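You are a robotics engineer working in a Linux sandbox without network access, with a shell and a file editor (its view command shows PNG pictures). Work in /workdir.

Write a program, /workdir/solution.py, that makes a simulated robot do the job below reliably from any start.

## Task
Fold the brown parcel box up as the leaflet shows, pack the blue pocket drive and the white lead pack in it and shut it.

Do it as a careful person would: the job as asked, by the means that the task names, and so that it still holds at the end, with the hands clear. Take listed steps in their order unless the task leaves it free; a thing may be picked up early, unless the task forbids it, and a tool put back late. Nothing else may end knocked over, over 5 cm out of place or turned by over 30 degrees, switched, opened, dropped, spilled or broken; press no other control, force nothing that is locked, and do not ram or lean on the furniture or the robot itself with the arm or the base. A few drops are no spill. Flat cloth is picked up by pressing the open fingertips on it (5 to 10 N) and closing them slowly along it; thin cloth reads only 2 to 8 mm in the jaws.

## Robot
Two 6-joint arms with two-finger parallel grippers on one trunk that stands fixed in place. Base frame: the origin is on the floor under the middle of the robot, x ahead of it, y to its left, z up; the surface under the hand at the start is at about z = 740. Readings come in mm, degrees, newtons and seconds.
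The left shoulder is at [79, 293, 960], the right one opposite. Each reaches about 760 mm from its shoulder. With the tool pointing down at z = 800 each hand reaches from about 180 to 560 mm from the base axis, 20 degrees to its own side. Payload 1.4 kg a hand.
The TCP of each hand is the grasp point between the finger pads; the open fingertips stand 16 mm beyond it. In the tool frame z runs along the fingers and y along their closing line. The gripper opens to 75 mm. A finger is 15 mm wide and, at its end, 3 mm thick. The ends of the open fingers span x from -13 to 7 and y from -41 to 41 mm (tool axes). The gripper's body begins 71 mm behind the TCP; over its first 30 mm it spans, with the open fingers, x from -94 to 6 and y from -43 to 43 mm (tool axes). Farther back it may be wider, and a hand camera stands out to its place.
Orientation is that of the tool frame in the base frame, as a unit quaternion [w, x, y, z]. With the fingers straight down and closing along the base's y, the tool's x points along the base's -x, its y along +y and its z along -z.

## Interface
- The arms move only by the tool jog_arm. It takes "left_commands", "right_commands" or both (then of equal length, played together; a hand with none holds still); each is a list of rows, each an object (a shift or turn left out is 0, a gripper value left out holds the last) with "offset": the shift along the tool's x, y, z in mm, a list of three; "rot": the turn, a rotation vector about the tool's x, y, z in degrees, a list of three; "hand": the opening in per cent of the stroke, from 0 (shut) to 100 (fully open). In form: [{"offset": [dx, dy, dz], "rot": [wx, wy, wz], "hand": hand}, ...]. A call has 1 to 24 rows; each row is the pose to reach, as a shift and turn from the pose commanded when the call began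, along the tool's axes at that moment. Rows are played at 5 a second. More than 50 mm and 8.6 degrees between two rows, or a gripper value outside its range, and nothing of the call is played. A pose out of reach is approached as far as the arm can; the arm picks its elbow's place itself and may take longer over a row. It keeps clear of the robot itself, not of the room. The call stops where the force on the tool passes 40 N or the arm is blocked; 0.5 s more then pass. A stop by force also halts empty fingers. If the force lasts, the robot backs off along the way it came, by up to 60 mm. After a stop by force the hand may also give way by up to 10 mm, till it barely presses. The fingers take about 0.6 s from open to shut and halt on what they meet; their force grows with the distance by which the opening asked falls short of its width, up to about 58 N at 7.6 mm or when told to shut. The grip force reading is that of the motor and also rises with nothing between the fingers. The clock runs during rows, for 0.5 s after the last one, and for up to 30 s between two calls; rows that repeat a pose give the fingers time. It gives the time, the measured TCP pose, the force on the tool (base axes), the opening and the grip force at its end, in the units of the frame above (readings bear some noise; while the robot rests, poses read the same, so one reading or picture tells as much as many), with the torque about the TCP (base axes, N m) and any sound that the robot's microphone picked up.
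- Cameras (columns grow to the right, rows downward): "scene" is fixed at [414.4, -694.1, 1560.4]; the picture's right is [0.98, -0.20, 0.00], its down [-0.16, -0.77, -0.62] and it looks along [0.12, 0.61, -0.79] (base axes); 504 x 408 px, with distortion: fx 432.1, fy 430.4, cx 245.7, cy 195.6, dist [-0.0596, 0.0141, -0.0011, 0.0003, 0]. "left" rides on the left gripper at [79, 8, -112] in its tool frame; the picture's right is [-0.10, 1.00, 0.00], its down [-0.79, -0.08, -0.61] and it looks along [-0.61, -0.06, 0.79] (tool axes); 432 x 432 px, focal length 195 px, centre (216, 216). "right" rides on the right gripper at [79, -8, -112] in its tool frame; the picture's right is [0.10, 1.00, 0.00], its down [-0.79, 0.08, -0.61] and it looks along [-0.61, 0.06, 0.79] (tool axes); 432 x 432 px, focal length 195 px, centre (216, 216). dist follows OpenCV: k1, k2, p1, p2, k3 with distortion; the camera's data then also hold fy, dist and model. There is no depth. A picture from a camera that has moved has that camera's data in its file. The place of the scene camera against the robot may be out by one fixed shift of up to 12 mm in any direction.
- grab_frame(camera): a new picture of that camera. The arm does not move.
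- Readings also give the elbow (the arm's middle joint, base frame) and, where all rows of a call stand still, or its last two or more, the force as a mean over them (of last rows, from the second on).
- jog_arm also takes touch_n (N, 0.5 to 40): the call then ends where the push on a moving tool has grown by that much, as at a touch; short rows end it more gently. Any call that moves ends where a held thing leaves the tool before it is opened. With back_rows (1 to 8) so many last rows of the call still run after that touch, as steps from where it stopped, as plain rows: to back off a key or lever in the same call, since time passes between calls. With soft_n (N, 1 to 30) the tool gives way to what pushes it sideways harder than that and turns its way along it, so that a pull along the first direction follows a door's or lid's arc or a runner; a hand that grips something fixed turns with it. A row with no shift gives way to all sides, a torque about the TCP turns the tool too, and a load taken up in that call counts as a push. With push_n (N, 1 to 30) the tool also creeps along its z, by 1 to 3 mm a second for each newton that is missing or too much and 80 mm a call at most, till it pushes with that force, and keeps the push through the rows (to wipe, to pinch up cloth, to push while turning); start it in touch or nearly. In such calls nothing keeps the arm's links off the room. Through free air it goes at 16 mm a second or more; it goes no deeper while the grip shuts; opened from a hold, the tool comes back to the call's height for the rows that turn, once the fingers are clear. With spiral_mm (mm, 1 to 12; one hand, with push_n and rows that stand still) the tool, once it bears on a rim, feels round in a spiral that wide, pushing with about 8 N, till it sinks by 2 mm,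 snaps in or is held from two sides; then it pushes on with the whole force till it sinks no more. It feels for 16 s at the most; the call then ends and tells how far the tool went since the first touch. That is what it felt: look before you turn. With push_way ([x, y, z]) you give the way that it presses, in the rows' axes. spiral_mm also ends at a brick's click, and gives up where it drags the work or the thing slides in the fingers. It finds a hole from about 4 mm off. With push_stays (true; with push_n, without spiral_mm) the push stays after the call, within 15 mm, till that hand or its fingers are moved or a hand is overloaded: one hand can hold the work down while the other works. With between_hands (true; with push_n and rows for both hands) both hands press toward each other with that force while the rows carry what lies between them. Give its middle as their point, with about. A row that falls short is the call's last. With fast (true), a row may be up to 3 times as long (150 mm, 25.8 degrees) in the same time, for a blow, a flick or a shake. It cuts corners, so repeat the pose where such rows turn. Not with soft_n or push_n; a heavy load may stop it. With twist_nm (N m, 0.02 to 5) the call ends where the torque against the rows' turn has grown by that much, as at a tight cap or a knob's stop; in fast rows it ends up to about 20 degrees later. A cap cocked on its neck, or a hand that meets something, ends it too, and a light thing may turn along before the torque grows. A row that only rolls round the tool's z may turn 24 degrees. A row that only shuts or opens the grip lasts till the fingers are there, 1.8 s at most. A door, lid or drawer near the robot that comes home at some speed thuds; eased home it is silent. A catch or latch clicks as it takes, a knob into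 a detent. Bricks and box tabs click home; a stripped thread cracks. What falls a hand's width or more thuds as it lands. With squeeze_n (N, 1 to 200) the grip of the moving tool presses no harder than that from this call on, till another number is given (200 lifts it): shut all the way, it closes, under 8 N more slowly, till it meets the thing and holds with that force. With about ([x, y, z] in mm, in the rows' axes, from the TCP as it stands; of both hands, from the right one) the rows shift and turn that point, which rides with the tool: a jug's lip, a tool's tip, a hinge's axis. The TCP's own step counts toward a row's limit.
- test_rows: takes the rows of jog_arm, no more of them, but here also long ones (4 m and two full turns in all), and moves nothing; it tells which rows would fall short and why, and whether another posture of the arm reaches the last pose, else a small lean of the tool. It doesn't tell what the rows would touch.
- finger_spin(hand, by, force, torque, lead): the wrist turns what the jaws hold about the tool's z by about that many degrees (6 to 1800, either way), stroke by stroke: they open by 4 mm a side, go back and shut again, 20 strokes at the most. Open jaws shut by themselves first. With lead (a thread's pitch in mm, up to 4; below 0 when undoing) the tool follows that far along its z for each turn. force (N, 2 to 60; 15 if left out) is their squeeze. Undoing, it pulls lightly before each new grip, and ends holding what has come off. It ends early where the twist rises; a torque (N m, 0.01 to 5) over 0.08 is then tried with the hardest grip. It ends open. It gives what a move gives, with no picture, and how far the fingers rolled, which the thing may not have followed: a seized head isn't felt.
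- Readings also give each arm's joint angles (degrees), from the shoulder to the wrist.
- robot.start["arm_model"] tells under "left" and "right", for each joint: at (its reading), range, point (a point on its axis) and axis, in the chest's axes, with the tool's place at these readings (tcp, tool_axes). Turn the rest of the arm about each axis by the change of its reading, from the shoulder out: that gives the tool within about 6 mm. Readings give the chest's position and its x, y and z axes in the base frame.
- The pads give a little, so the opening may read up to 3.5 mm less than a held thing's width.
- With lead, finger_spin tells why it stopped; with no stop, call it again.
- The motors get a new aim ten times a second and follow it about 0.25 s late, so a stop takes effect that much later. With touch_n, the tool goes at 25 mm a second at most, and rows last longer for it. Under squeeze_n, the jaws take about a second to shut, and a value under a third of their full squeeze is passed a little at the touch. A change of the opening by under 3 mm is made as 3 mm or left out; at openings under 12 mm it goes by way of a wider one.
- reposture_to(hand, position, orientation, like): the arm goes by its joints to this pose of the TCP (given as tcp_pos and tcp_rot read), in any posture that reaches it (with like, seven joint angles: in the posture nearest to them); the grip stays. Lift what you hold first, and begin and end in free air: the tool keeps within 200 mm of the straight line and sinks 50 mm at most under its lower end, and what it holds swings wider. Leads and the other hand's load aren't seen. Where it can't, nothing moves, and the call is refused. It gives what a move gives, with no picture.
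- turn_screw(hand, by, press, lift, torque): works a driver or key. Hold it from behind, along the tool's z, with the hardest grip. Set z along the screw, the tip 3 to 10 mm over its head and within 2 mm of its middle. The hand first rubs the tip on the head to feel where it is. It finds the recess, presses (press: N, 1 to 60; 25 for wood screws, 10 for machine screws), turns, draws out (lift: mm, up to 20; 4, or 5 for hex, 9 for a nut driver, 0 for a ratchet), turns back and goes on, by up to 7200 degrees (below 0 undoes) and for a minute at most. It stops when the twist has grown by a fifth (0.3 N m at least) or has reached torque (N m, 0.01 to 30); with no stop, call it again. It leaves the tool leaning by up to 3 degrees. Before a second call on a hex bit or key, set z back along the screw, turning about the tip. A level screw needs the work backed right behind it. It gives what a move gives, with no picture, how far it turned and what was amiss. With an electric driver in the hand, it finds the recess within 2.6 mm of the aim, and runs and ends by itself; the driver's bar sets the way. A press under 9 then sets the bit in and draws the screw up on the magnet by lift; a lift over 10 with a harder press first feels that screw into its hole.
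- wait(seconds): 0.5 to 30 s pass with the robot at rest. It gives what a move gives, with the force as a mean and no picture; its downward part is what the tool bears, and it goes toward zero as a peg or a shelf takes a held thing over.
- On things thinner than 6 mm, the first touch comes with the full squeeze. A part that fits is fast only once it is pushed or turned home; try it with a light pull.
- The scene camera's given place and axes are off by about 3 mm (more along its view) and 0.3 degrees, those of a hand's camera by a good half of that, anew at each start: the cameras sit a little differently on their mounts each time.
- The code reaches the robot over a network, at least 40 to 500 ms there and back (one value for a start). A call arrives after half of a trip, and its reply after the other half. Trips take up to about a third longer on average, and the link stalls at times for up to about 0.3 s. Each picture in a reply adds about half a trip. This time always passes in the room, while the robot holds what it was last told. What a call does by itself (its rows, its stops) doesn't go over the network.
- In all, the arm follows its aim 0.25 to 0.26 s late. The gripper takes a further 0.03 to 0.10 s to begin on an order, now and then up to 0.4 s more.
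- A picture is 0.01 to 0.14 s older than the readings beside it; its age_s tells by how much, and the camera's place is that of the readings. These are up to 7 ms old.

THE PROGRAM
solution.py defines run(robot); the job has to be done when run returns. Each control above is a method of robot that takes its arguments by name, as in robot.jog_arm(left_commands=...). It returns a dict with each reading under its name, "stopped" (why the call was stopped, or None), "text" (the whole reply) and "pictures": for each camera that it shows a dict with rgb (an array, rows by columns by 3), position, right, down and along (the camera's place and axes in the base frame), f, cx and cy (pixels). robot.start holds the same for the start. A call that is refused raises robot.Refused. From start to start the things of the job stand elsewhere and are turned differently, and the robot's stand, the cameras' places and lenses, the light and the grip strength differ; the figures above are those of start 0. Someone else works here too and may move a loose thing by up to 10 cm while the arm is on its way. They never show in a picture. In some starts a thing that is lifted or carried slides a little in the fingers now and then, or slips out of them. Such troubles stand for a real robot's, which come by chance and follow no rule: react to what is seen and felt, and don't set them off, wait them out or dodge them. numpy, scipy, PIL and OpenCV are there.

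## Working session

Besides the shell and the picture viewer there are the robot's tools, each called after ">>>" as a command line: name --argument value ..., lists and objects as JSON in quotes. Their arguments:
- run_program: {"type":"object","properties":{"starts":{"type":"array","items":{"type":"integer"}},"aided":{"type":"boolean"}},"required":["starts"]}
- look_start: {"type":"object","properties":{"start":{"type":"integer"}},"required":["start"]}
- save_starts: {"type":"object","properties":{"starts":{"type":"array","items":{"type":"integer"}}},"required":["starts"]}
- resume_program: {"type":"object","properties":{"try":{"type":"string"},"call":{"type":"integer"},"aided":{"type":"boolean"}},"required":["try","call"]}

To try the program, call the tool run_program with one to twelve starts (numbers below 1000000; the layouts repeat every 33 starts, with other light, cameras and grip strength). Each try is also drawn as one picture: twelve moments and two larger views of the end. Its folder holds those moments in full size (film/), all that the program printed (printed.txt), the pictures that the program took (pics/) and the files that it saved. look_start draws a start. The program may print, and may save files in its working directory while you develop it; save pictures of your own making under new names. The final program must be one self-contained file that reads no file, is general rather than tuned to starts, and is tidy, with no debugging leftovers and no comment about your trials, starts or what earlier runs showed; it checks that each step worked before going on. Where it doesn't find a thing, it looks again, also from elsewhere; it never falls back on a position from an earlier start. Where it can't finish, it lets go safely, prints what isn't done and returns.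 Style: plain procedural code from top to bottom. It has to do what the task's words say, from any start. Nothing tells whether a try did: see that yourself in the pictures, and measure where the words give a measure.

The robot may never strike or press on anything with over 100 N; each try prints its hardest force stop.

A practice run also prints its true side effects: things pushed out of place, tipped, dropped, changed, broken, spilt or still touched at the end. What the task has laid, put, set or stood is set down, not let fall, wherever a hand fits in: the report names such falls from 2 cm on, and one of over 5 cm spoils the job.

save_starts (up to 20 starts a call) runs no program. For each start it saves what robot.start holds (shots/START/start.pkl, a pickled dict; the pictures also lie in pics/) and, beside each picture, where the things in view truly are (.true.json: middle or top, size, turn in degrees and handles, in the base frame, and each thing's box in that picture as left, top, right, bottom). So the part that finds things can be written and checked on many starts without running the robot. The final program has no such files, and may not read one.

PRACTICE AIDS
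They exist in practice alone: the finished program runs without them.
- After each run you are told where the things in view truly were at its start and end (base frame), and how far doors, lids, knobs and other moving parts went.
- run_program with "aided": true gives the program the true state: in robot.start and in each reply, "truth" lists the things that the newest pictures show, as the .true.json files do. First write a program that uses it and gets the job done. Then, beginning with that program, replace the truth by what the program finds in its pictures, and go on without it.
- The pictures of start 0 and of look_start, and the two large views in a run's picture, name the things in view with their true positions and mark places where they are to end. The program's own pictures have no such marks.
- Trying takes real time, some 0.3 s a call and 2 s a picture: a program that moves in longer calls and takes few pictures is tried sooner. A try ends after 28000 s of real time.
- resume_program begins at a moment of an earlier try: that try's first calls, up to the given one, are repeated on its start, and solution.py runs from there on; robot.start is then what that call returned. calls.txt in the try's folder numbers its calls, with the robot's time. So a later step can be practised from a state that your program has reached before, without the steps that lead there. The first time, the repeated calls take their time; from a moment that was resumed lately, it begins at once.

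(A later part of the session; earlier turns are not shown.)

```bash
cd /workdir; cat f/e_look.py; cat f/x_dev.py; cat mk.py
```

```text
# ---------------------------------------------------------------- looking

def camera_at(hand, read, fit):
    return true_pose(hand, read, fit) @ S['camera'][hand] @ frame(fit[14:17], turn(fit[11:14]))


def shoot(camera):
    view = new_view(call('grab_frame', camera=camera)['pictures'][camera])
    if camera == 'scene':
        return dict(view, pose=S['camera']['scene'])
    read = view['pose'] @ inv(S['camera'][camera])
    return dict(view, hand=camera, read=read, pose=camera_at(camera, read, S['fit'][camera]))


def view_from(hand, point, side, height):
    """Takes a picture with the fingers over the point and the camera on that side, or from as near as the arm gets."""
    toward = unit((arm_base(hand) - point) * (1, 1, 0))
    options = [touch((*(point + shift * toward)[:2], TABLE + height), tool_axes(unit(side) + swing * toward, lean), jaws=OPEN)
               for shift in (0, 30, 60, 100, 150, 200, -40, -80) for swing in (0, 0.4, 1, 3) for lean in (22, 10, 32)]
    poses = np.array([option['pose'] for option in options])
    margins = np.minimum(reach_margin(hand, poses), clearance(hand, poses) + 3)
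    rise(hand, min(height, free_height()))
    travel(hand, options[np.minimum(margins, 4).argmax()])
    return shoot(hand)


def find_blank():
    """Finds the flat blank with the scene camera, looking again with the arms drawn back where it is not clear."""
    box = S['box']
    for hand in (None,) + HANDS:
        if hand:
            park(hand)
        view = shoot('scene')
        box['place'], match = find_anywhere([view], box)
        if match > 0.4 and fit_outline([view], box, (6, 3, 3))[0] > 0.7:
            return view
    raise Failed('the blank was not found')


def calibration_poses(hand, count):
    """Poses from which the hand's camera sees the blank, as unlike one another in their joint angles as can be."""
    B, options = pose_of(S['box']), []
    for aim, swing, lean, roll, distance in lattice((-110, 0, 110, 210), range(0, 360, 30), (-20, 0, 20, 35),
                                                    (-30, 0, 30), (210, 260)):
        R = turn(Z, swing) @ turn(X, roll) @ tool_axes(X, lean)
        T = frame(at(B, (0, aim, 0)) - R @ (S['camera'][hand][:3, 3] + distance * unit((-0.15, 0, 1))), R)
        if at(T, (0, 0, TIP))[2] > TABLE + 65 and max(T[0, 3] - 20, at(T, WRIST_IN_TOOL)[0]) < min(B[0, 3] + 40, 500):
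            options.append(T)
    options = np.array(options)
    across = (-SIDE[hand] * (spread_over(options, TOOL_CORNERS)[..., 1] + 30)).max(1)
    options = options[(reach_margin(hand, options) > 8) & (options[:, 0, 3] > 260) & (across < 255)]
    q = joints_for(hand, options)[0] * (2, 1, 1, 1, 1.5, 0.6)
    chosen = [np.linalg.norm(q - q.mean(0), axis=1).argmin()]
    while len(chosen) < count:
        chosen.append(np.linalg.norm(q[:, None] - q[chosen], axis=2).min(1).argmax())
    chosen[1:] = sorted(chosen[1:], key=lambda k: q[k, 5])
    return [touch(at(T, (-3, 0, TIP)), T[:3, :3], jaws=OPEN) for T in options[chosen]]


def sight_blank(view, rough):
    """The blank's pose as the camera sees it, with the weights of its six parts; None where it is not seen well."""
    blank = dict(S['box'])
    search_place([view], blank, 80 if rough else 24, 12 if rough else 4)
    match, (V,), slopes = fit_outline([view], blank, (16, 10, 6, 3, 3) if rough else (8, 4, 3), None, 0.01, (5, 15))
    slopes = slopes[:, 3:]
    if match < 0.8 or len(slopes) < 60:
        return None
    spread, axes = np.linalg.eigh(np.linalg.inv(slopes.T @ slopes) * 0.25 + np.diag([0.1**2] * 3 + [0.5**2] * 3))
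    return dict(hand=view['hand'], read=view['read'], V=V, weights=(axes / np.sqrt(spread)).T)


def fit_arms(sightings, rough_place):
    """Fits both arms' errors and the blank's place to all sightings of it; gives how badly each one fits."""
    spread = np.concatenate([ARM_SPREAD, ARM_SPREAD, (8, 8, 0.5)])
    mean = np.concatenate([ARM_MEAN, ARM_MEAN, rough_place])

    def parts(x):
        values = mean + x * spread
        return dict(left=values[:17], right=values[17:34]), values[34:]

    def misfit(x):
        fits, place = parts(x)
        errors = []
        for one in sightings:
            E = inv(camera_at(one['hand'], one['read'], fits[one['hand']])) @ on_table(place) @ inv(one['V'])
            errors.append(one['weights'] @ np.concatenate([turn_vector(E[:3, :3]), E[:3, 3]]))
        return np.concatenate(errors + [x])

    start = (np.concatenate([S['fit']['left'], S['fit']['right'], S['box']['place']]) - mean) / spread
    result = least_squares(misfit, least_squares(misfit, start, max_nfev=3).x, loss='soft_l1', f_scale=2, max_nfev=8)
    S['fit'], S['box']['place'] = parts(result.x)
    return np.linalg.norm(result.fun[:6 * len(sightings)].reshape(-1, 6), axis=1)


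def calibrate():
    """Learns where the hands truly are from pictures of the flat blank, which must lie still meanwhile."""
    box, sightings = S['box'], []
    find_blank()
    rough_place = box['place']
    for hand in HANDS[::-1]:
        park(other(hand))
        for waypoint in calibration_poses(hand, 8):
            travel(hand, waypoint)
            known = sum(one['hand'] == hand for one in sightings)
            S['views'].append(shoot(hand))
            sighting = sight_blank(S['views'][-1], known < 3)
            if sighting:
                sightings.append(sighting)
                misfits = fit_arms(sightings, rough_place)
        park(hand)
        if sum(one['hand'] == hand for one in sightings) < 5:
            raise Failed(f'the {hand} camera saw too little of the blank')
    blank, view = dict(box, place=rough_place), shoot('scene')
    if fit_outline([view], blank, (6, 3))[0] < 0.6 or np.abs(blank['place'] - rough_place).max() > 4 or misfits.max() > 12:
        raise Failed('the blank was moved')
    S['camera']['scene'] = on_table(box['place']) @ inv(on_table(blank['place'])) @ S['camera']['scene']
    S['views'].append(dict(view, pose=S['camera']['scene']))
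    S['calibrated'] = True


def follow_box(views, creases, reach):
    """Updates the box's place and those creases (name: least and greatest angle) from the views, if they fit."""
    box = dict(S['box'], angles=dict(S['box']['angles']))
    search_place(views, box, reach, reach / 3)
    fit_outline(views, box, (5,), {name: 8.0 if name in creases else 2.0 for name in box['angles']})
    box['angles'] = dict(S['box']['angles'])
    for name, (low, high) in creases.items():
        search_crease(views, box, name, low, high)
    match = fit_outline(views, box, (4, 3), {name: 3.0 if name in creases else 1.5 for name in box['angles']})[0]
    if match > 0.78:
        S['box']['place'] = box['place']
        S['box']['angles'].update({name: box['angles'][name] for name in creases})
    return match > 0.78


def view_of_box(hand, y):
    B = pose_of(S['box'])
    return view_from(hand, at(B, (0, y, 0)), B[:3, 1] * (1 if hand == S['back hand'] else -1), free_height())


def look_at_box(spots, creases=None):
    """Looks from the spots (hand: y on the box); where the box is not found, from farther off and all around."""
    creases = creases or {}
    views = [view_of_box(hand, y) for hand, y in spots.items()]
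    if follow_box(views, creases, 32):
        return
    for hand in HANDS:
        park(hand)
    B = pose_of(S['box'])
    views = [shoot('scene')] + [view_from(hand, B[:3, 3] + 170 * SIDE[hand] * Y, SIDE[hand] * Y, 200) for hand in HANDS]
    search_place(views, S['box'], 130, 45)
    for hand in HANDS:
        park(hand)
    everything = {name: (-5, angle + 20) for name, angle in S['box']['angles'].items() if angle > 5}
    if not follow_box(views[1:] + [view_of_box(hand, y) for hand, y in spots.items()], {**everything, **creases}, 32):
        raise Failed('the box was not made out')


SURVEY = [('left', (420, 330)), ('left', (440, 130)), ('right', (420, -130)), ('right', (420, -400))]


def survey_view(hand, spot):
    return view_from(hand, np.array([*spot, TABLE]), SIDE[hand] * Y, 200)


def spot_item(item, views):
    """Takes the item's place from the view that shows it best, if one does."""
    place, match = max((find_anywhere([view], item) for view in views), key=lambda found: found[1])
    item['place'] = place if match > 0.55 else None
    return match > 0.55


def find_item(item):
    """Looks for an item, on the table or on the card, from one spot after another."""
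    for hand, spot in SURVEY[:2] + [('left', (520, 200)), ('left', (330, 230)), ('left', (420, 0))] + SURVEY[2:]:
        park(other(hand))
        views = [survey_view(hand, spot), shoot('scene')]
        if spot_item(item, [dict(view, table=view['table'] + view['card']) for view in views]):
            return
    raise Failed(f"the {item['name']} was not found")


def chart_table(views):
    """Charts how far each cell is from the table's rim and from what stands on the table."""
    def opened(cells, size):
        return cv2.morphologyEx(cells.astype(np.uint8), cv2.MORPH_OPEN, np.ones((size, size)))

    free = opened(top_view(views, 'table') > 0.7, 5)
    patches = cv2.connectedComponents(free)[1]
    large = (patches > 0) & (np.bincount(patches.ravel())[patches] > 600)
    top = cv2.fillConvexPoly(np.zeros_like(free), cv2.convexHull(cv2.findNonZero(large.astype(np.uint8))), 1)
    for thing in [S['box']] + S['items']:
        cells = (at(pose_of(thing), thing['points'])[:, :2] - CORNER) / CELL
        for k in range(len(thing['panels'])):
            cv2.fillConvexPoly(free, cv2.convexHull(cells[thing['owner'] == k, ::-1].astype(np.int32)), 1)
    free = opened(cv2.morphologyEx(free, cv2.MORPH_CLOSE, np.ones((9, 9))) & top, 9)
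    patches = cv2.connectedComponents(free)[1]
    free = (patches == np.bincount(patches[free > 0]).argmax()).astype(np.uint8)
    in_front, aside = free.cumsum(0) == 0, free.sum(0) <= 25
    for name, inside in (('footing', free), ('room', free | in_front & ~aside), ('air', free | in_front | aside)):
        inward, outward = (cv2.distanceTransform(part, cv2.DIST_L2, 5) for part in (inside, 1 - inside))
        S[name] = (inward - outward) * CELL


def survey():
    """Finds the items and charts the table."""
    for view in S['views']:
        if 'hand' in view:
            view['pose'] = camera_at(view['hand'], view['read'], S['fit'][view['hand']])
    views = []
    for hand, spot in SURVEY:
        park(other(hand))
        views.append(survey_view(hand, spot))
    for item in S['items']:
        if not spot_item(item, views[:2] + S['views'][-1:]):
            find_item(item)
    chart_table(S['views'] + views)
    S['views'] = []


def charted(name, points):
    cell = np.clip((points[..., :2] - CORNER) / CELL + 0.5, 0, np.array(CELLS) - 1).astype(int)
    return S[name][cell[..., 0], cell[..., 1]]


def clearance(hand, poses):
    """How far the hand and its wrist motor keep from what stands at the back of the table, in steps of 3 mm."""
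    wrist = spread_over(poses, WRIST_IN_TOOL[None])
    motor = wrist + 105 * unit((wrist - arm_base(hand)) * (1, 1, 0))
    outline = np.vstack([TOOL_CORNERS, (-90, 72, -55), (-90, -72, -55)])
    return (charted('air', np.hstack([spread_over(poses, outline), motor])).min(1) - 32) / 3


def sidestep(hand, T, wanted):
    """The least shift, back or sideways, that gives the hand that clearance."""
    shifts = lattice(range(0, -100, -6), around(90, 6), [0])
    poses = np.tile(T, (len(shifts), 1, 1))
    poses[:, :3, 3] += shifts
    return shifts[(np.linalg.norm(shifts, axis=1) + 12 * np.maximum(wanted - clearance(hand, poses), 0)).argmin()]
# ---- dev hooks (not part of the final program)
import sys,pickle,time,zlib,base64,traceback,os
np.set_printoptions(suppress=True,linewidth=220,precision=1)
_f=open('out.txt','w');_p=print
def print(*a): _p(*a,file=_f,flush=True)
SHORT={'right side':'side+','left side':'side-','right front ear':'front ear+','left front ear':'front ear-','right back ear':'back ear+','left back ear':'back ear-','front wall':'front','wall top':'top','inner wall':'inner','back wall':'back','lid':'lid','lid flap':'flap','right lid wing':'wing+','left lid wing':'wing-'}
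D=dict(looks=[],n=0,calls=[],shots=[],A={},P={},off=np.zeros(3))
def _truth(r):
    for t in r.get('truth') or []:
        if 'now' in t:
            n=SHORT.get(t['name'][17:],t['name'])
            D['A'][n]=t['now']
        elif 'centre' in t: D['P'][t['name']]=np.array([*t['centre'][:2],t['yaw'],t['centre'][2]-740,t.get('tilt',0)])
def TA():
    sw=str.maketrans('+-','-+') if S['box']['flip']<0 else {}
    return {k.translate(sw):v for k,v in D['A'].items()}
def ab(n): return n.replace('front ear','fe').replace('back ear','be').replace('side','s').replace('wing','w').replace('front','F').replace('inner','I').replace('top','T').replace('back','B').replace('lid','L').replace('flap','fl')
def state_line(only=None): return ' '.join(f'{ab(k)}{v:.0f}' if k[-1] not in '+-' else f'{ab(k)}:{v:.0f}' for k,v in sorted(TA().items()) if abs(v)>1.5 and (only is None or only(k)))
_call=call
def call(name,**a):
    r=_call(name,**a);D['n']+=1;_truth(r)
    if name=='grab_frame':
        D['shots'].append(dict(n=D['n'],cam=a['camera'],pic=r['pictures'][a['camera']],A=TA(),P=dict(D['P']),fit=dict(S['fit']),camera=dict(S['camera']),place=S['box']['place'],angles=dict(S['box']['angles']),flip=S['box']['flip']))
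    else:
        fr=sys._getframe(1);who=[]
        while fr:
            if fr.f_code.co_name not in('play','follow','follow_in_room','until','<lambda>','run','<listcomp>','<dictcomp>','_run','w'): who.append(fr.f_code.co_name+':'+str(fr.f_lineno))
            if fr.f_code.co_name=='run': break
            fr=fr.f_back
        B=pose_of(S['box']) if S['box']['place'] is not None else np.eye(4);tips={}
        for h in HANDS:
            if h+'_commands' in a: tips[h]=(at(inv(B),hand_now(h)['point']),B[:3,:3].T@r[h+'_contact_force'],r[h+'_finger_gap'],r[h+'_grasp_force'])
        odd=[l[:200] for l in r['text'].split('\n') if 'reach' in l or 'stopped' in l or 'heard' in l]
        D['calls'].append(dict(n=D['n'],t=r['time_s'],who=who[:3],tips=tips,A=TA(),P=dict(D['P']),odd=odd,place=S['box']['place']))
        if odd: print('  !!',D['n'],who[:2],odd)
    return r
def perr(thing,name,half=False):
    if name not in D['P']: return ''
    e=thing['place']-D['P'][name][:3]
    e[2]=wrapped(2*(e[2]-90))/2 if half else wrapped(e[2])
    return e
_shoot=shoot
def shoot(c):
    v=_shoot(c);v['n']=D['n'];return v
_follow_box=follow_box
def follow_box(views,creases,reach):
    b=S['box'];D['looks'].append(dict(n=[v['n'] for v in views],creases=dict(creases),reach=reach,place=b['place'],angles=dict(b['angles']),flip=b['flip'],off=D['off'],A=TA(),P=dict(D['P'])))
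    ok=_follow_box(views,creases,reach);A=TA()
    print(D['n'],'t%.0f'%S['reply']['time_s'],'look' if ok else 'LOOK FAILED',b['place'].round().astype(int),'err',perr(b,'brown parcel box')-D['off'] if A else '',' '.join(f"{ab(k)}={b['angles'][k]:.0f}({A.get(k,0):.0f})" for k in creases))
    return ok
_fit_arms=fit_arms
def fit_arms(s,r):
    D['mis']=_fit_arms(s,r);D['sight']=s;return D['mis']
_calibrate=calibrate
def calibrate():
    try: _calibrate()
    finally:
        if D['P']: D['off']=perr(S['box'],'brown parcel box')
        print('calibrated t',S['reply']['time_s'],'off',D['off'],'n',''.join(o['hand'][0] for o in D.get('sight',[])),'mis',D.get('mis',np.zeros(1)).round())
def save_state(k):
    st={key:v for key,v in S.items() if key not in('robot','reply','views','trail')}
    pickle.dump(dict(S=st,k=k,n=D['n'],off=D['off'],t=S['reply']['time_s']),open(f'state{k}.pkl','wb'))
def run(robot):
    RESUME,AT=min(RESUMES,key=lambda r:abs(r[0]-robot.start['time_s']))[1:] if RESUMES else (None,None)
    if RESUME: robot.start=robot.wait(seconds=.5);S.update(robot=robot,reply=robot.start,views=[])
    else: begin(robot)
    _truth(robot.start);k0=0;t0=time.time()
    try:
        if RESUME:
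            R=pickle.loads(zlib.decompress(base64.b64decode(RESUME)));S.update(R['S']);S.setdefault('adrift',set());S.setdefault('stops',0);S['trail']=[];k0=R['k'];D['n']=R['n']+1;D['off']=R['off']
            if AT:
                D['n']=AT[0]+1;S['box']['place']=np.array(AT[1][:3])+D['off'];S['box']['angles'].update({k:v for k,v in AT[2].items() if k in S['box']['angles']});S['box']['place'][2]=S['box']['place'][2]%360 if S['box']['flip']>0 else S['box']['place'][2]
                S['command']={h:read_pose(robot.start,h) for h in HANDS};S['jaws']={h:min(robot.start[h+'_finger_gap'],75) for h in HANDS}
                if AT[3] is not None: k0=AT[3]
        for k,step in enumerate(STEPS):
            if k<k0: continue
            if k>=STOP: break
            save_state(k);print('==',k,step.__name__,'call',D['n'],'t',S['reply']['time_s'],state_line());step()
        else: k+=1;[park(h) for h in HANDS]
        save_state(k);print('END t',S['reply']['time_s'],state_line(),{n[:5]:p for n,p in D['P'].items()})
    except Exception:
        e=sys.exc_info()[1];print('FAILED',e if isinstance(e,Failed) else traceback.format_exc()[-900:],state_line())
    print('real',round(time.time()-t0))
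    pickle.dump(D['shots'],open('shots.pkl','wb'));pickle.dump(D['calls'],open('calls.pkl','wb'));pickle.dump(D['looks'],open('looks.pkl','wb'))
# mk.py [final] [stop=K] [res=RUNDIR:K[:CALL[:STEP]],...] [extra=NAME]: build solution.py from f/
import sys,glob,pickle,zlib,base64,py_compile,re
a=dict(x.split('=') if '=' in x else (x,1) for x in sys.argv[1:])
parts=[p for p in sorted(glob.glob('/workdir/f/*.py')) if '/x_' not in p]
s='\n\n\n'.join(open(p).read().rstrip() for p in parts)+'\n'
if 'final' not in a:
    RS=[]
    for spec in a['res'].split(',') if 'res' in a else []:
        d,k,*more=spec.split(':');d=(glob.glob(f'/workdir/runs/{d}') or glob.glob(f'/workdir/runs/{d}*'))[0]
        raw=open(f'{d}/state{k}.pkl','rb').read();st=pickle.loads(raw);AT=None;t=st['t'];n=st['n']
        if more:
            n=int(more[0]);c=[c for c in pickle.load(open(d+'/calls.pkl','rb')) if c['n']<=n][-1];t=c['t']
            AT=(n,c['P']['brown parcel box'].tolist(),{k:float(v) for k,v in c['A'].items()},int(more[1]) if more[1:] else None)
        print('resume',d.split('/')[-1],'call',n,'t',t,[l for l in open(d+'/calls.txt') if l.startswith(f"{n} ")])
        RS.append((t,base64.b64encode(zlib.compress(raw)).decode(),AT))
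    s+='\n\n'+open('/workdir/f/x_dev.py').read()+f"\nSTOP={a.get('stop',99)}\nRESUMES={RS!r}\n"
    if 'extra' in a: s+=open(f"/workdir/f/x_{a['extra']}.py").read()
open('/workdir/solution.py','w').write(s);py_compile.compile('/workdir/solution.py',doraise=True)
```

```bash
cd /workdir; sed -n 1,330p f/g_fold.py
```

```text
# ---------------------------------------------------------------- folding

# Creases that one hand folds alone: a point on it, the bearing of its panel, the panel's length, where to look from.
CREASES = {'side+': ((HALF_X, 0), 0, WALL, 70), 'side-': ((-HALF_X, 0), 180, WALL, 70),
           'wing+': ((WING_X, 220), 0, WING, 260), 'wing-': ((-WING_X, 220), 180, WING, 260),
           'flap': ((0, 283.5), 90, FLAP, 280)}
TUCK = 118.0


def crease_stroke(name, camera_side, press=20.0):
    """One fingertip pins the card inside the crease; the other takes the panel's edge and rolls it over that tip.

    Folded card springs back by half, so a stroke begins where the last one left the panel, and the last one
    presses the panel nearly flat. Gives the way down, the pinned part and the rest."""
    point, heading, length, _ = CREASES[name]
    K, angle, most = frame((*point, 0), turn(Z, heading)), max(S['box']['angles'][name], 0), 38.0
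    inset = 10 if angle < 4 else min(66 - length * cos(angle), length + 7)
    tilt, span, rim = -3, inset + length * cos(angle), length * sin(angle)

    def axes(roll):
        return turn(Y, -roll) @ tool_axes(camera_side * Y)

    def pin(roll, gap, force, lift=0.0, jaws=None, inward=0.0, lead=0.0):
        return moved(K, touch((-inset - inward, 0, CARD + lift), axes(roll), gap, (lead, 0, -force), -X, jaws=jaws))

    def gap_at(roll, overlap=rim - span * sin(tilt)):
        """The opening at which the panel's edge lies that far up the outer finger."""
        return min(inset * cos(roll) + np.sqrt(max(length**2 - (overlap + inset * sin(roll))**2, 0)), OPEN)

    def flatten(fold, force):
        s = inset * sin(most)
        along, up = s * cos(fold) + 1.5 * sin(fold), s * sin(fold) - 1.5 * cos(fold) + 1.5
        gap, slant = np.hypot(inset + along, up - CARD), 0.6 * (180 - fold)
        roll = min(most, bearing(up - CARD - 2, inset + along))
        return moved(K, touch((along, 0, up), axes(roll), gap, (-force * sin(slant), 0, -force * cos(slant))))

    down = [pin(tilt, min(span + 11, OPEN), force, lift, inward=3) for lift, force in
            ((55 + rim, 0), (15 + rim, 0), (17, 0), (4, 0), (-1, 0), (0, 0.4 * press), (0, 0.8 * press))]
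    rolls, pinned, flat = np.linspace(tilt, most, 9), down[-1:] * 2, []
    if angle < 55:
        gap = gap_at(most)
        pinned += [pin(tilt, span, press, jaws=span - 13)] * 4
        pinned += [pin(a, gap_at(a), press, jaws=gap_at(a) - 13) for a in rolls[1:]]
        if angle > 27:
            gaps = np.linspace(gap, inset * cos(most), 5)[1:]
            pinned += [pin(most, gap, press, jaws=max(gap - 13, gaps[-1] - 4), lead=-3) for gap in gaps]
            gap = gaps[-1]
    else:
        gap, folds = inset * cos(most) + 1.5, np.linspace(134, 166 if length == WALL else 175, 7)
        gaps = np.linspace(OPEN, gap, 11)
        rolls = np.interp(-gaps, [-gap_at(a, 12) for a in rolls], rolls)
        pinned += [pin(a, OPEN, press, lead=-a / 16) for a in np.linspace(tilt, rolls[0], 6)[1:-1]]
        pinned += [pin(a, g, press - 3, lead=-a / 10) for a, g in zip(rolls, gaps)]
        flat = [flatten(fold, length / 3) for fold in folds] + [flatten(folds[-1], length / 3)] * 4
        flat += [flatten(fold, length / 3 * (fold - 110) / 66) for fold in folds[-2::-1]] + [pin(most, gap, press / 2)]
    out = [pin(most - 20 * t, gap + t * (OPEN - gap), press * (0.9 - 0.8 * t), lead=2) for t in np.arange(1, 7) / 6]
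    out += [pin(most - back, OPEN, 0, lift) for lift, back in ((4, 20), (25, 26), (55, 32), (90, 36))]
    return down, pinned + pinned[-1:], flat + out


def bear_down(hand, waypoint):
    """Goes lower or higher till the hand presses down as hard as the waypoint says; gives how much lower."""
    sink = 0.0
    for _ in range(3):
        missing = -waypoint['push'][2] - S['reply'][hand + '_contact_force'][2]
        if abs(missing) < 3.5:
            break
        sink += np.clip(missing / 4, -3, 3)
        follow({hand: [moved(frame(-sink * Z), waypoint)]})
    return sink


def fold_alone(name, enough, tries):
    """Folds a side, a wing or the flap till it stays at that angle."""
    box, behind = S['box'], -1 if name[-1] == '-' else 1
    ways = [(hand, side * behind * outward(hand)[1]) for hand in (S['back hand'], S['front hand']) for side in MARK]
    if name[:4] != 'side':
        ways = ways[:2]
    used, stops, strokes = [ways[0][0], (box['angles'][name] - 5, box['angles'][name] + 5)], S['stops'], []

    def done():
        hand, limits = used
        park(other(hand))
        creases = {name: limits}
        if name[:4] == 'side' and limits[1] > 90:
            creases.update({ear + name[4]: (-35, 8) for ear in ('front ear', 'back ear')})
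        look_at_box({hand: CREASES[name][3] * outward(hand)[1]}, creases)
        return box['angles'][name] >= enough - np.clip(sum(angle > 70 for angle in strokes) - 2, 0, 4)

    def act():
        hand, side = ways[ready_for([{hand: sum(crease_stroke(name, side), [])} for hand, side in ways], 5)]
        before = box['angles'][name]
        press = max((20 if before < 55 else 15) - 2 * (S['stops'] - stops), 11)
        down, pinned, out = crease_stroke(name, side, press)
        used[:] = hand, (max(before - 8, -2), min(before + 55, 102))
        park(other(hand))
        go_to(hand, down[0])
        follow({hand: down}, 25)
        lower = frame(-Z * bear_down(hand, down[-1]))
        follow({hand: [moved(lower, point) for point in pinned]}, squeeze_n=14)
        follow({hand: [moved(lower, point) for point in out]})
        strokes.append(before)
        box['angles'][name] = np.interp(before, (0, 25, 54, 55, 90), (12, 48, 72, 84, 92))

    until(f'Folding the {name}', done, act, tries)


def hand_axes(hand, lean, roll=0.0):
    return turn(Y, roll) @ tool_axes(outward(hand), lean)


def hold_path(hand, y, force):
    """Closed fingers come down on the base and pin it."""
    return [touch((0, y, CARD + z), hand_axes(hand, 33), push=-f * Z, across=4)
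            for z, f in ((90, 0), (50, 0), (15, 0), (4, 0), (0, 0), (0, force / 2), (0, force))]


def hold(hand, path):
    go_to(hand, path[0])
    follow({hand: path}, 20)


def let_go(hand, path):
    follow({hand: path[-3::-1]})


def ear_job(end, s):
    """One hand clamps the side wall; the other swings its ear round and squeezes it back against that wall."""
    worker = S['front hand'] if end < 0 else S['back hand']
    holder, name, tilt = other(worker), ('front ear' if end < 0 else 'back ear') + MARK[s], 85.5
    up, R = np.array([s * cos(tilt), 0, sin(tilt)]), hand_axes(holder, 38, s * (90 - tilt))
    grip = np.array([s * HALF_X, 63 if end < 0 else -38, CARD / 2]) + 26 * up
    clamp = [touch(grip + z * up, R, jaws=jaws, push=-force * Z)
             for z, jaws, force in ((70, 37, 0), (30, 37, 0), (0, 37, 0), (0, 0, 0), (0, 0, 6), (0, 0, 12))]
    R = hand_axes(worker, 25) if s > 0 else hand_axes(worker, 27, 12)
    hinge = np.array([s * (HALF_X + 45 * cos(tilt)), end * EAR_Y, 28])

    def swing(angle, effort=1.0):
        along, off = np.array([-s * sin(angle), end * cos(angle), 0]), np.array([s * cos(angle), end * sin(angle), 0])
        point = hinge + np.interp(angle, (100, 140), (35, 25)) * along + (1.5 + 13 * max(cos(angle), 0) + 12 * abs(sin(angle))) * off
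        gap = s * (hinge - point)[0] + 1.5
        if angle < 140:
            gap = np.clip(gap + np.interp(angle, (110, 140), (20, 0)), 20, OPEN)
        return touch(point, R, gap, -effort * np.interp(angle, (0, 90, 130, 145), (0, 2, 2.4, 0)) * off, -s * X)

    start = min(S['box']['angles'][name], 60)
    first = swing(start - 18, 0)
    sweep = [beside(first, 50 * Z), beside(first, 20 * Z), first] + [swing(a) for a in np.arange(start, 100, 11)]
    squeeze = [swing(a) for a in np.linspace(105, 168, 9)] + [dict(swing(168), jaws=jaws) for jaws in (11, 11, 8, 8)]
    back = [swing(a, 0) for a in np.linspace(168, 70, 7)[1:]]
    return name, holder, worker, clamp, sweep, squeeze, back + [beside(back[-1], 50 * Z)]


def ear_needs(end, s):
    _, holder, worker, clamp, sweep, squeeze, back = ear_job(end, s)
    return {holder: clamp, worker: sweep + squeeze + back}


def look_with_both(creases=None, front=-130, back=130):
    look_at_box({S['front hand']: front, S['back hand']: back}, creases)


def fold_ear(end, s):
    box, name = S['box'], ear_job(end, s)[0]
    limits, strokes = [box['angles'][name] - 12, box['angles'][name] + 12], []

    def done():
        side = box['angles']['side' + MARK[s]]
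        look_with_both({name: limits, 'side' + MARK[s]: (side - 6, side + 6)})
        return box['angles'][name] >= (83 if len(strokes) < 3 else 78)

    def act():
        if box['angles']['side' + MARK[s]] < 72 and box['angles']['front ear' + MARK[s]] < 30:
            return fold_alone('side' + MARK[s], 81.5, 14)
        ready_for([ear_needs(end, s)])
        _, holder, worker, clamp, sweep, squeeze, back = ear_job(end, s)
        limits[:] = min(box['angles'][name], 40) - 15, 110
        make_room(worker)
        go_to(holder, clamp[0])
        follow({holder: clamp[:3]}, 30)
        follow({holder: clamp[3:4] * 4 + clamp[4:]}, squeeze_n=200)
        go_to(worker, sweep[0])
        follow({worker: sweep})
        follow({worker: squeeze}, squeeze_n=25)
        follow({worker: back})
        box['angles'][name] = 88.0
        strokes.append(name)
        follow({holder: [clamp[3], beside(clamp[3], NONE, 20), clamp[2], clamp[2], clamp[0]]})

    until(f'Folding the {name}', done, act, 5)


def make_room(hand):
    """Keeps the hand on its own side of the box, so that the other one can come in."""
    if at(inv(pose_of(S['box'])), hand_now(hand)['point']) @ outward(hand) < 115:
        park(hand)


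def across_axes(lean):
    """The jaws close along the box's y, the camera faces the robot, and the top leans to the box's front."""
    return turn(X, lean) @ tool_axes(X)


def across_touch(point, lean, gap=0.0, push=NONE, way=Y, jaws=None):
    return touch(point, across_axes(lean), gap, push, way, -2, jaws)


def frontward(angle):
    return np.array([0, -cos(angle), sin(angle)])


def on_front(wall, top, inner, s):
    """The point s mm down the outside of the inner wall, for these angles of the front's three creases."""
    angle = wall + top + inner
    return (np.array([-10, -HALF_Y, CARD / 2]) + WALL * frontward(wall) + STRIP * frontward(wall + top)
            + s * frontward(angle) + CARD / 2 * frontward(angle - 90))


def front_angles():
    return np.array([max(S['box']['angles'][name], 0) for name in ('front', 'top', 'inner')])


def front_lift(high=True):
    """A finger feels along the table for the front's far edge and lifts it by friction. Gives these three parts.

    From an edge that lies quite flat the fingertip soon slips; a low lift leaves the edge ajar for the high one."""
    rest = front_angles()
    edge, down = on_front(*rest, INNER), 4 if high else 2
    overlap = min(edge[2], 12)

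    def at_edge(point, inward=0.0, down=0.0):
        return across_touch(point - overlap * Z, 8, 50, (0, inward, -down), -Y)

    way = [at_edge(edge - 8 * Y + z * Z) for z in (60, 20, 5)]
    feel = [at_edge(edge - 8 * Y, 0, down)] * 5 + [at_edge(edge, force, down) for force in (0, 3, 6, 8, 8, 8, 10 - down)]
    start = (*np.linspace(-0.6, 2, 10), 3, 5)
    if not high:
        lift = [at_edge(on_front(*rest + (a, 0, 0), INNER), 8) for a in (*start, 6, 6)]
        return way, feel, lift + [beside(lift[-1], (0, -8, -4)), way[1]]
    lift = [at_edge(on_front(*rest + (a, *[np.interp(a, (0, 15, 60), (0, 7, 13))] * 2), INNER), 5.5 - a / 35)
            for a in (*start, 8, 13, *np.linspace(20, 68 - rest[0], 6))]
    return way, feel, lift + [beside(lift[-1], (0, -y, z)) for y, z in ((5, -2), (30, -8), (50, 10))]


def front_roll(lever=21):
    """Brings the front wall up and the inner wall over the ears, and squeezes the two nearly together.

    The finger squeezes lever mm down the inner wall: near the crease it folds the strip, farther on the wall itself."""
    rest = front_angles()

    def rolling(*angles, inward=0.0, down=0.0):
        point, edge = on_front(*angles, 21), on_front(*angles, INNER)
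        point = edge - 26 * Z if edge[1] < point[1] else point
        return across_touch(np.maximum(point - 2 * sin(sum(angles)) * Y, (0, -200, 21)), 25, 38, (0, inward, -down))

    def raising(wall, gap):
        point = np.array([-10, -HALF_Y, CARD / 2]) + 35 * frontward(wall) + CARD / 2 * frontward(wall - 90)
        return across_touch(point, 52, gap, np.interp(wall, (50, 88), (0, 4)) * frontward(wall + 90), -Y)

    def squeezing(inner, s, lean):
        point = on_front(86, 92, inner, s)
        return across_touch(point, lean, (point[1] + 85.3) / cos(lean), 250 / s * cos(178 + inner) * Z)

    if rest[1] + rest[2] < 42:
        first = rolling(*rest)
        stages = [(*rest, 0, 0), (*np.maximum(rest, (88, 6, 5)), 4, 0), (*np.maximum(rest, (91, 14, 9)), 7, 1),
                  (*np.maximum(rest, (91, 38, 12)), 5, 7), (90, 62, 14, 3, 10), (81, 78, 15, -2, 9), (87, 90, 18, 1, 10)]
        over = [beside(first, (0, -15, z)) for z in (70, 30, 0)] + [first]
        for a, b, n in zip(stages, stages[1:], (10, 5, 5, 5, 5, 5)):
            over += [rolling(*row[:3], inward=row[3], down=row[4]) for row in np.linspace(a, b, n + 1)[1:]]
    else:
        first = raising(rest[0] - 14, OPEN)
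        over = [beside(first, d * frontward(38)) for d in (90, 40, 0)]
        over += [raising(wall, OPEN) for wall in np.linspace(rest[0] - 8, 88, 8)] + [raising(88, gap) for gap in (60, 48, 40)]
    return over, [squeezing(*row) for row in np.linspace((28, lever, 22), (74, max(lever - 4, 26), 0), 10)]


def on_walls(gap, z, down=0.0, lean=0.0, jaws=None):
    """The jaws stand astride the double front wall, one finger on its outside."""
    return across_touch((-10, -83.1, z), lean, gap, -down * Z, -Y, jaws)


def front_tabs():
    """The jaws slide down and shut the double wall over its slots. Gives these two parts and the way out."""
    lower = [on_walls(*row) for row in ((19, 24, 4), (22, 17, 6), (26, 10, 6), (28, 7, 4), (28, 10, -1))]
    close = [on_walls(gap, 11) for gap in (24, 20, 16)] + [on_walls(9.7, 11, jaws=7.5)] * 6
    out = [on_walls(gap, 10, 0, lean) for gap, lean in np.linspace((13, 0), (OPEN, 42), 9)]
    return lower, close, out + [beside(out[-1], (0, -y, z)) for y, z in ((15, 8), (45, 35), (70, 80))]


def tab_press():
    """While the front hand keeps the double wall shut, the back hand pushes its top down. Gives the way there too."""
    def on_top(y, z, down=0.0):
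        return touch((64, y, z), across_axes(-56) @ turn(Y, -10), push=-down * Z)

    shares = (0, 0.3, 0.6, 0.8, 1, 1, 1, 1, 1, 0.6, 0.2, 0)
    return ([on_top(y, z) for y, z in ((20, 120), (-45, 85), (-80, 66), (-80, 59))],
            {S['back hand']: [on_top(-80, 55, 27 * share) for share in shares],
             S['front hand']: [on_walls(9.7, 11, 26 * share, jaws=7.5) for share in shares]})


def front_press():
    """Both fingertips lie across the double wall and push its top down till its tabs are home."""
    hand, steps = S['front hand'], ((90, 0), (58, 0), (54, 0), (52, 8), (52, 16), (52, 24))
    paths = [[touch((0, -75, z), tool_axes(side * Y), push=-down * Z, jaws=50) for z, down in steps] for side in MARK]
    path = paths[ready_for([{hand: path} for path in paths])]
    park(other(hand))
    rise(hand, free_height())
    go_to(hand, path[0])
    follow({hand: path}, 20)
    follow({hand: [moved(frame(-Z * bear_down(hand, path[-1])), path[-1])] * 4 + path[-2::-1]}, 20)


def front_needs():
    path = sum(front_lift() + front_roll() + front_tabs(), [])
    way, press = tab_press()
    return {S['back hand']: hold_path(S['back hand'], 45, 18) + way + press[S['back hand']], S['front hand']: path}


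def fold_front():
    box, front, back = S['box'], S['front hand'], S['back hand']
    pin, limits, presses, stops = hold_path(back, 45, 18), {'front': (-2, 55)}, [], []

    def pin_base():
        ready_for([front_needs()])
        make_room(front)
        hold(back, pin)

    def raised():
        look_with_both(limits, -160)
```

```bash
cd /workdir; sed -n 330,520p f/g_fold.py; cat mock.py; cat t13.py
```

```text
        look_with_both(limits, -160)
        return box['angles']['front'] > 25

    def lift():
        pin_base()
        flat = box['angles']['front'] < 5
        for high in (False, True) if flat else (True,):
            way, feel, up = front_lift(high)
            go_to(front, way[0])
            follow({front: way}, 25, 0)
            follow({front: feel}, **({'push_n': 4 if high else 2} if flat else {}))
            follow({front: up})
        limits.update(top=(-3, 30))
        let_go(back, pin)

    def locked():
        look_with_both(limits)
        return box['angles']['front'] > 82 and len(presses) >= (1 if S['clicks'] >= 2 else 3)

    def lock():
        if box['angles']['front'] > 82:
            presses.append(front)
            return front_press()
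        pin_base()
        stops.append(S['stops'])
        (over, squeeze), (lower, close, out) = front_roll(34 if stops[-1] > stops[-2] else 21), front_tabs()
        way, press = tab_press()
        go_to(front, over[0])
        box['angles'].update(front=48.0, top=45.0, inner=50.0)
        limits.update(front=(-2, 96), top=(0, 100), inner=(0, 110))
        follow({front: over})
        follow({front: squeeze + lower}, squeeze_n=200)
        follow({front: close})
        let_go(back, pin)
        go_to(back, way[0])
        follow({back: way}, 25)
        follow(press)
        follow({back: way[::-1]}, 25)
        follow({front: out})
        if S['clicks']:
            box['angles'].update(front=90.0, top=88.0, inner=92.0)
            limits.clear()

    until('Lifting the front', raised, lift, 6)
    stops.append(S['stops'])
    until('Locking the front wall', locked, lock, 7)


def backward(angle):
    return np.array([0, cos(angle), sin(angle)])


def on_lid(wall, lid, s, off=0.0):
    """The point s mm along the lid and off mm outside it."""
    return np.array([0, HALF_Y, CARD / 2]) + WALL * backward(wall) + s * backward(wall + lid) + off * backward(wall + lid - 90)


def back_swing():
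    """The flap is pinched, and back wall and lid swing up by it as one. Gives the way in, the swing and the way out."""
    angles = S['box']['angles']
    start = max(angles['back'], 0)

    def on_flap(wall, jaws=0.0, s=19):
        lid = min(0.25 * (wall - start) + angles['lid'], 10)
        angle = wall + lid + np.interp(wall, (start, start + 30, 84), (angles['flap'], 45, 25))
        push = (0.8 * backward(wall + lid + 90) + 2 * backward(wall + lid)) * min((wall - start) / 15, 1) * (jaws == 0)
        R = across_axes(angle - 90) @ turn(Y, -25)
        return touch(on_lid(wall, lid, LID) + s * backward(angle), R, push=push, across=-2, jaws=jaws)

    swing = [on_flap(start)] * 4 + [on_flap(a) for a in np.linspace(start + 3, 84, 16)] + [on_flap(84)] * 2
    swing += [on_flap(a) for a in np.linspace(84, 36, 8)[1:]]
    return ([on_flap(start, 30, s) for s in (90, 45, 19)], swing,
            [on_flap(36, jaws, s) for jaws, s in ((15, 19), (40, 19), (40, 19), (40, 70))])


def back_needs():
    return {S['front hand']: hold_path(S['front hand'], -30, 15), S['back hand']: sum(back_swing(), [])}


def raise_back():
    box, front, back = S['box'], S['front hand'], S['back hand']
    pin, limits = hold_path(front, -30, 15), {'flap': (30, 90)}

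    def done():
        look_with_both(limits, back=260)
        return box['angles']['back'] > 22

    def act():
        ready_for([back_needs()])
        way_in, swing, way_out = back_swing()
        limits.update(back=(-2, 50), lid=(-12, 40))
        limits['flap'] = limits.pop('flap')
        make_room(back)
        hold(front, pin)
        go_to(back, way_in[0])
        follow({back: way_in}, 25)
        follow({back: swing + way_out}, squeeze_n=200)
        box['angles'].update(back=31.0, lid=0.0, flap=50.0)
        let_go(front, pin)

    until('Raising the back wall', done, act, 3)


def lid_push(angle, effort=1.0, off=0.0):
    """The back hand's waypoint for the lid at that angle to the table; late on, its other finger backs the wall."""
    angles = S['box']['angles']
    start = min(angles['back'] + angles['lid'], 60)
    wall = np.interp(angle, (start, 102), (min(angles['back'], start), 90.5))
    point = on_lid(wall, angle - wall, np.interp(angle, (70, 105, 135, 150, 160), (125, 76, 62, 61, 65)),
                   1.5 + off + np.interp(angle, (30, 70), (18, 0)))
    push = effort * np.interp(angle, (start, start + 20, 100, 110), (0, 0.7, 1, 2.5)) * backward(angle + 90)
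    lean = np.interp(angle, (120, 152, 168, 180), (-50, -35, -25, -22.5))
    R = across_axes(lean) @ turn(Y, np.interp(angle, (70, 120), (-15, 0)))
    return touch(point, R, np.interp(angle, (100, 125), (0, OPEN)), push, -Y, -2)


def lid_rising():
    """The back hand's waypoints that bring the back wall upright and the lid well over the box."""
    wall, lid = S['box']['angles']['back'], S['box']['angles']['lid']
    if lid < 18:
        first = lid_push(min(wall + lid, 60), 0, 8)
        return ([beside(first, (0, y, z)) for y, z in ((100, 90), (70, 10), (35, 5), (0, 0))]
                + [lid_push(a) for a in np.linspace(min(wall + lid, 60), 150, 36)[1:]])
    behind = [(210, 110, 0, 0), (165, 35, 0, 0)] + [(y, 35, 0, (130 - y) / 20) for y in range(130, 89, -5)]
    behind += [(90, 42, 0, 2)] + [(90, 46, gap, 2) for gap in range(0, 76, 15)]
    lean = np.clip(lid - 102, -60, -45)
    return ([across_touch((0, y, z), lean, gap, -force * Y) for y, z, gap, force in behind]
            + [lid_push(a) for a in np.linspace(140, 150, 6)])


def lid_moves():
    """The stages of shutting the lid, each as hand: waypoints. The front hand holds the box down and lets go as the
    back hand brings the lid over, bends the flap in, and at last pats the lid home."""
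    front, back, rest = S['front hand'], S['back hand'], min(S['box']['angles']['flap'], 75)

    def on_strip(z, force=0.0, y=-74, gap=15):
        return across_touch((0, y, z), 52, gap, (0, 0.25 * force, -force))

    def on_flap(lid, flap, off=0.0):
        point = on_lid(90.5, lid - 90.5, LID) + np.interp(lid, (160, 169), (28, 24)) * backward(lid + flap)
        push = np.clip(0.09 * (flap - rest), 0, 6.7) * backward(lid + flap + 90)
        return across_touch(point + (3.5 + off) * backward(lid + flap - 90), 52, push=push)

    together, last = np.linspace(152, 169, 9), lid_push(180, 0)
    return [{front: [on_strip(100), on_strip(65), on_strip(56), on_strip(52, 6), on_strip(52, 12), on_strip(52, 18)]},
            {back: lid_rising()},
            {front: [on_strip(52), on_strip(60, 0, -82), on_strip(75, 0, -115, 0), on_strip(125, 0, -125, 0), on_flap(150, rest, 12)]
             + [on_flap(150, a) for a in np.linspace(rest, TUCK, 11)] + [on_flap(150, TUCK)]},
            {front: [on_flap(a, TUCK) for a in together] + [on_flap(169, TUCK)], back: [lid_push(a) for a in together]},
            {front: [on_strip(z, 0, y, 0) for y, z in ((-80, 62), (-120, 80), (-150, 100))]},
            {back: [lid_push(a) for a in (171, 173, 175, 177, 178, 179, 179, 179)] + [last]
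             + [beside(last, (0, y, z)) for y, z in ((4, 3), (9, 15), (15, 30), (40, 90), (110, 100))]},
            {front: [on_strip(z, force, -55, 0) for z, force in ((100, 0), (70, 0), (58, 0), (54, 1), (52, 2), (52, 3), (52, 3))]
             + [on_strip(z, 0, y, 0) for y, z in ((-56, 60), (-120, 100))]}]


def lid_needs():
    return {hand: sum((stage.get(hand, []) for stage in lid_moves()), []) for hand in HANDS}


def shut_lid():
    box = S['box']
    limits = {name: (box['angles'][name] - 18, box['angles'][name] + 8) for name in ('back', 'lid')}

    def done():
        if 'flap' in limits:
            views = [view_of_box(S['front hand'], -160), view_of_box(S['back hand'], 240)]
            box['angles'].update(back=88.0, lid=91.0, flap=89.0)
            if follow_box(views, {'lid': (70, 95)}, 32) and box['angles']['lid'] > 78:
                return box['angles']['lid'] > 87
            box['angles'].update(back=52.0, lid=40.0, flap=45.0)
        look_with_both(limits, -160, 260)
        return False

    def act():
        ready_for([lid_needs()])
        stages = lid_moves()[-1 if box['angles']['lid'] > 78 else 0:]
        make_room(S['back hand'])
        limits.update(back=(20, 96), lid=(0, 85), flap=(25, 80))
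        for k, stage in enumerate(stages):
            for hand, path in stage.items() if k < 2 else ():
                go_to(hand, path[0])
            follow(stage)
        box['angles'].update(back=88.0, lid=91.0, flap=89.0)

    until('Shutting the lid', done, act, 4)
# mock.py STATEFILE... : runs the plan from state1 with no physics and no vision; lists reach trouble
import sys,glob,pickle,os,time
for f in sorted(glob.glob('/workdir/f/*.py')):
    if '/x_' not in f: exec(compile(open(f).read(),f,'exec'))
np.set_printoptions(suppress=True,linewidth=200,precision=0)
V=os.environ.get('V')
class Robot:
    class Refused(Exception): pass
    def __init__(s): s.T=dict(S['command']);s.t=0;s.gap={h:75 for h in HANDS};s.n=0
    def reply(s):
        r=dict(stopped=None,text='',time_s=s.t)
        for h,T in s.T.items():
            x,y,z,w=Rotation.from_matrix(T[:3,:3]).as_quat();r[h+'_tcp_pos']=T[:3,3];r[h+'_tcp_rot']=[w,x,y,z];r[h+'_finger_gap']=s.gap[h] or 50;r[h+'_joint angles']=[0]*7;r[h+'_contact_force']=np.zeros(3);r[h+'_grasp_force']=0
        return r
    def reposture_to(s,**k): s.t+=1;return s.reply()
    def jog_arm(s,**k):
        for h in HANDS:
            rows=k.get(h+'_commands')
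            if not rows: continue
            assert len(rows)<=24;A=s.T[h];prev=A
            for r in rows:
                T=A@frame(r['offset'],turn(r['rot']));d,a=apart(prev,T);assert d<=50 and a<=8.6,(d,a);prev=T
                if h=='left' and BIN[0] is not None and binder_gap(h,T)<12: kk='BIN'+who();bad[kk]=min(bad.get(kk,99),round(binder_gap(h,T)));V and print(log[-1],kk,rows.index(r),len(rows),T[:3,3],T[:3,0]*10,binder_gap(h,T),clearance(h,T[None]))
            s.T[h]=prev;s.gap[h]=rows[-1]['hand']*.75;n=len(rows)
        s.t+=n*.2+.8;s.n+=1;return s.reply()
def who():
    fr=sys._getframe(2);w=[]
    while fr and len(w)<3:
        if fr.f_code.co_name not in('play','follow','follow_in_room','until','<lambda>','<listcomp>','<dictcomp>','go_to'): w.append(fr.f_code.co_name+':'+str(fr.f_lineno))
        fr=fr.f_back
    return '<'.join(w)
_cf=command_for;bad={}
def command_for(h,w):
    m=reach_margin(h,w['pose'])
    c=clearance(h,w['pose'][None])[0]
    if V=='air' and c<-6 and 'act' not in who()[:4] and 'hold' not in who()[:4]: k='AIR'+who();bad[k]=min(bad.get(k,0),round(float(c)))
    if m<-.5: k=h[0]+':'+who();bad[k]=min(bad.get(k,0),round(float(m)))
    return _cf(h,w)
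def shoot(c): S['robot'].t+=.5;S['pics']=S.get('pics',0)+1;return {}
def follow_box(v,c,r):
    a=S['box']['angles']
    if 'front' in c and a['front']<5: a['front']+=3 if a['front']<2 else 31
    if a['front']==48: a.update(front=90,top=90,inner=90);S['clicks']=2
    return True
def follow_item(i,v): return True
_take=take
def take(i,h,*a):
    try: _take(i,h,*a)
    except Failed as e:
        if 'rightly' not in str(e): raise
    i['thick0']=i['thick']
def wrap(n):
    f=globals()[n]
    def w(*a):
        r=f(*a);log.append(f"{n[:5]}{(a[0]['place'] if isinstance(a[0],dict) else S['box']['place']).round().astype(int)}");return r
    globals()[n]=w
for n in('carry_box','drag_blank','move_item','pull_nearer'): wrap(n)
_rf=ready_for
def ready_for(jobs,spare=1.5):
    k=_rf(jobs,spare);m=job_margins(S['box']['place'][None],jobs[k],S['items'])[0]
    if m<spare: log.append(f'!m{m:.0f}')
    return k
def add_air():
    free=(S['footing']>0).astype(np.uint8);inside=free|(free.cumsum(0)==0)|(free.sum(0)<=25)
    a,b=(cv2.distanceTransform(p.astype(np.uint8),cv2.DIST_L2,5) for p in (inside,1-inside));S.setdefault('air',(a-b)*CELL)
BIN=[None]
def rechart(r):
    global top_view
    BIN[0]=None
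    if not os.path.exists(f'/tmp/tv/{r}.pkl'): return
    T=pickle.load(open(f'/tmp/tv/{r}.pkl','rb'));top_view=lambda v,c:T.max(0);chart_table([])
    for c in pickle.load(open(f'runs/{r}/calls.pkl','rb')):
        if 'ring binder' in c['P']:
            x,y=c['P']['ring binder'][:2].round()
            if x%10==8: x,y=x+3,y-85
            BIN[0]=np.array([x-143,y-40])+pickle.load(open(f'runs/{r}/state1.pkl','rb'))['off'][:2];return
def binder_gap(h,T):
    T=true_pose(h,T,S['fit'][h]);w=at(T,WRIST_IN_TOOL)
    P=np.vstack([at(T,np.vstack([TOOL_CORNERS,(-90,72,-55),(-90,-72,-55),(0,41,16),(0,-41,16)])),w+110*unit((w-arm_base(h))*(1,1,0))])
    d=np.column_stack([BIN[0][0]-P[:,0],BIN[0][1]-P[:,1],P[:,2]-TABLE-330])
    return np.where(d.max(1)>0,np.linalg.norm(np.maximum(d,0),axis=1),d.max(1)).min()
files={}
for d in sorted(glob.glob('/workdir/runs/*/state1.pkl')): files[int(d.split('start')[1].split('/')[0])]=d
for i in ([int(a) for a in sys.argv[1:]] or sorted({k%33:k for k in sorted(files)}.values(),key=lambda k:k%33)):
    S.clear();S.update(pickle.load(open(files[i],'rb'))['S']);S['adrift']=set();add_air();rechart(files[i].split('/')[-2]);S['stops']=0;S['trail']=[];S['robot']=Robot();S['reply']=S['robot'].reply();log=[];bad.clear();t0=time.time()
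    S['box']={**new_box(),'place':S['box']['place']}
    S['items']=[{**new_item(*a),'place':it['place']} for it,a in zip(S['items'],(('lead pack','white',100,50,20),('pocket drive','blue',98,54,17)))]
    S['box']['flip']=1.0 if cos(S['box']['place'][2])<0 else -1.0;S['front hand'],S['back hand']=HANDS[::int(S['box']['flip'])]
    try:
        for k,step in enumerate(STEPS[1:]):
            log.append(f'|{k+1}');step()
            if k==0: log.append(f"home{S['home'].astype(int)}")
    except Failed as e: log.append('FAILED '+str(e))
    print(i,re.sub(' +',' ',' '.join(log)).replace('[ ','['),bad or '','t',round(S['robot'].t),'pics',S['pics'],'cpu',round(time.time()-t0))
exec(open('dbg.py').read())
for d in sorted(glob.glob('runs/076*')):
    C=pickle.load(open(d+'/calls.pkl','rb'))
    if not os.path.exists(d+'/state8.pkl'): continue
    st=pickle.load(open(d+'/state8.pkl','rb'));n0=st['n'];fh,bh=st['S']['front hand'],st['S']['back hand']
    C=[c for c in C if c['n']>n0 and c['who'][0].startswith('act')]
    for i,c in enumerate(C):
        if len(c['tips'])==2:
            p=C[i-1];q=C[i-2];A=p['A'];lid=A['back']+A['lid']
            cre=on_lid(A['back'],A['lid'],LID);t=p['tips'][fh][0];v=t-cre
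            want=lambda l,f: on_lid(90.5, l - 90.5, LID) + 28 * backward(l + f) + 3.5 * backward(l + f - 90)
            print(d[5:],p['n'],'set',round(q['A']['flap']),'l0 %.0f/%.0f'%(q['A']['back'],q['A']['back']+q['A']['lid']),'| B%.0f l%.0f fl%.0f'%(A['back'],lid,A['flap']),'err',(t-want(150,118))[1:],'s%.0f off%.0f'%(v@backward(lid+A['flap']),v@backward(lid+A['flap']-90)),'F',p['tips'][fh][1][1:].round(),'| B%.0f l%.0f fl%.0f'%(c['A']['back'],c['A']['back']+c['A']['lid'],c['A']['flap']),'err',(c['tips'][fh][0]-want(169,118))[1:],'end',[round(C[min(i+3,len(C)-1)]['A'][k],1) for k in('back','lid','flap')])
```

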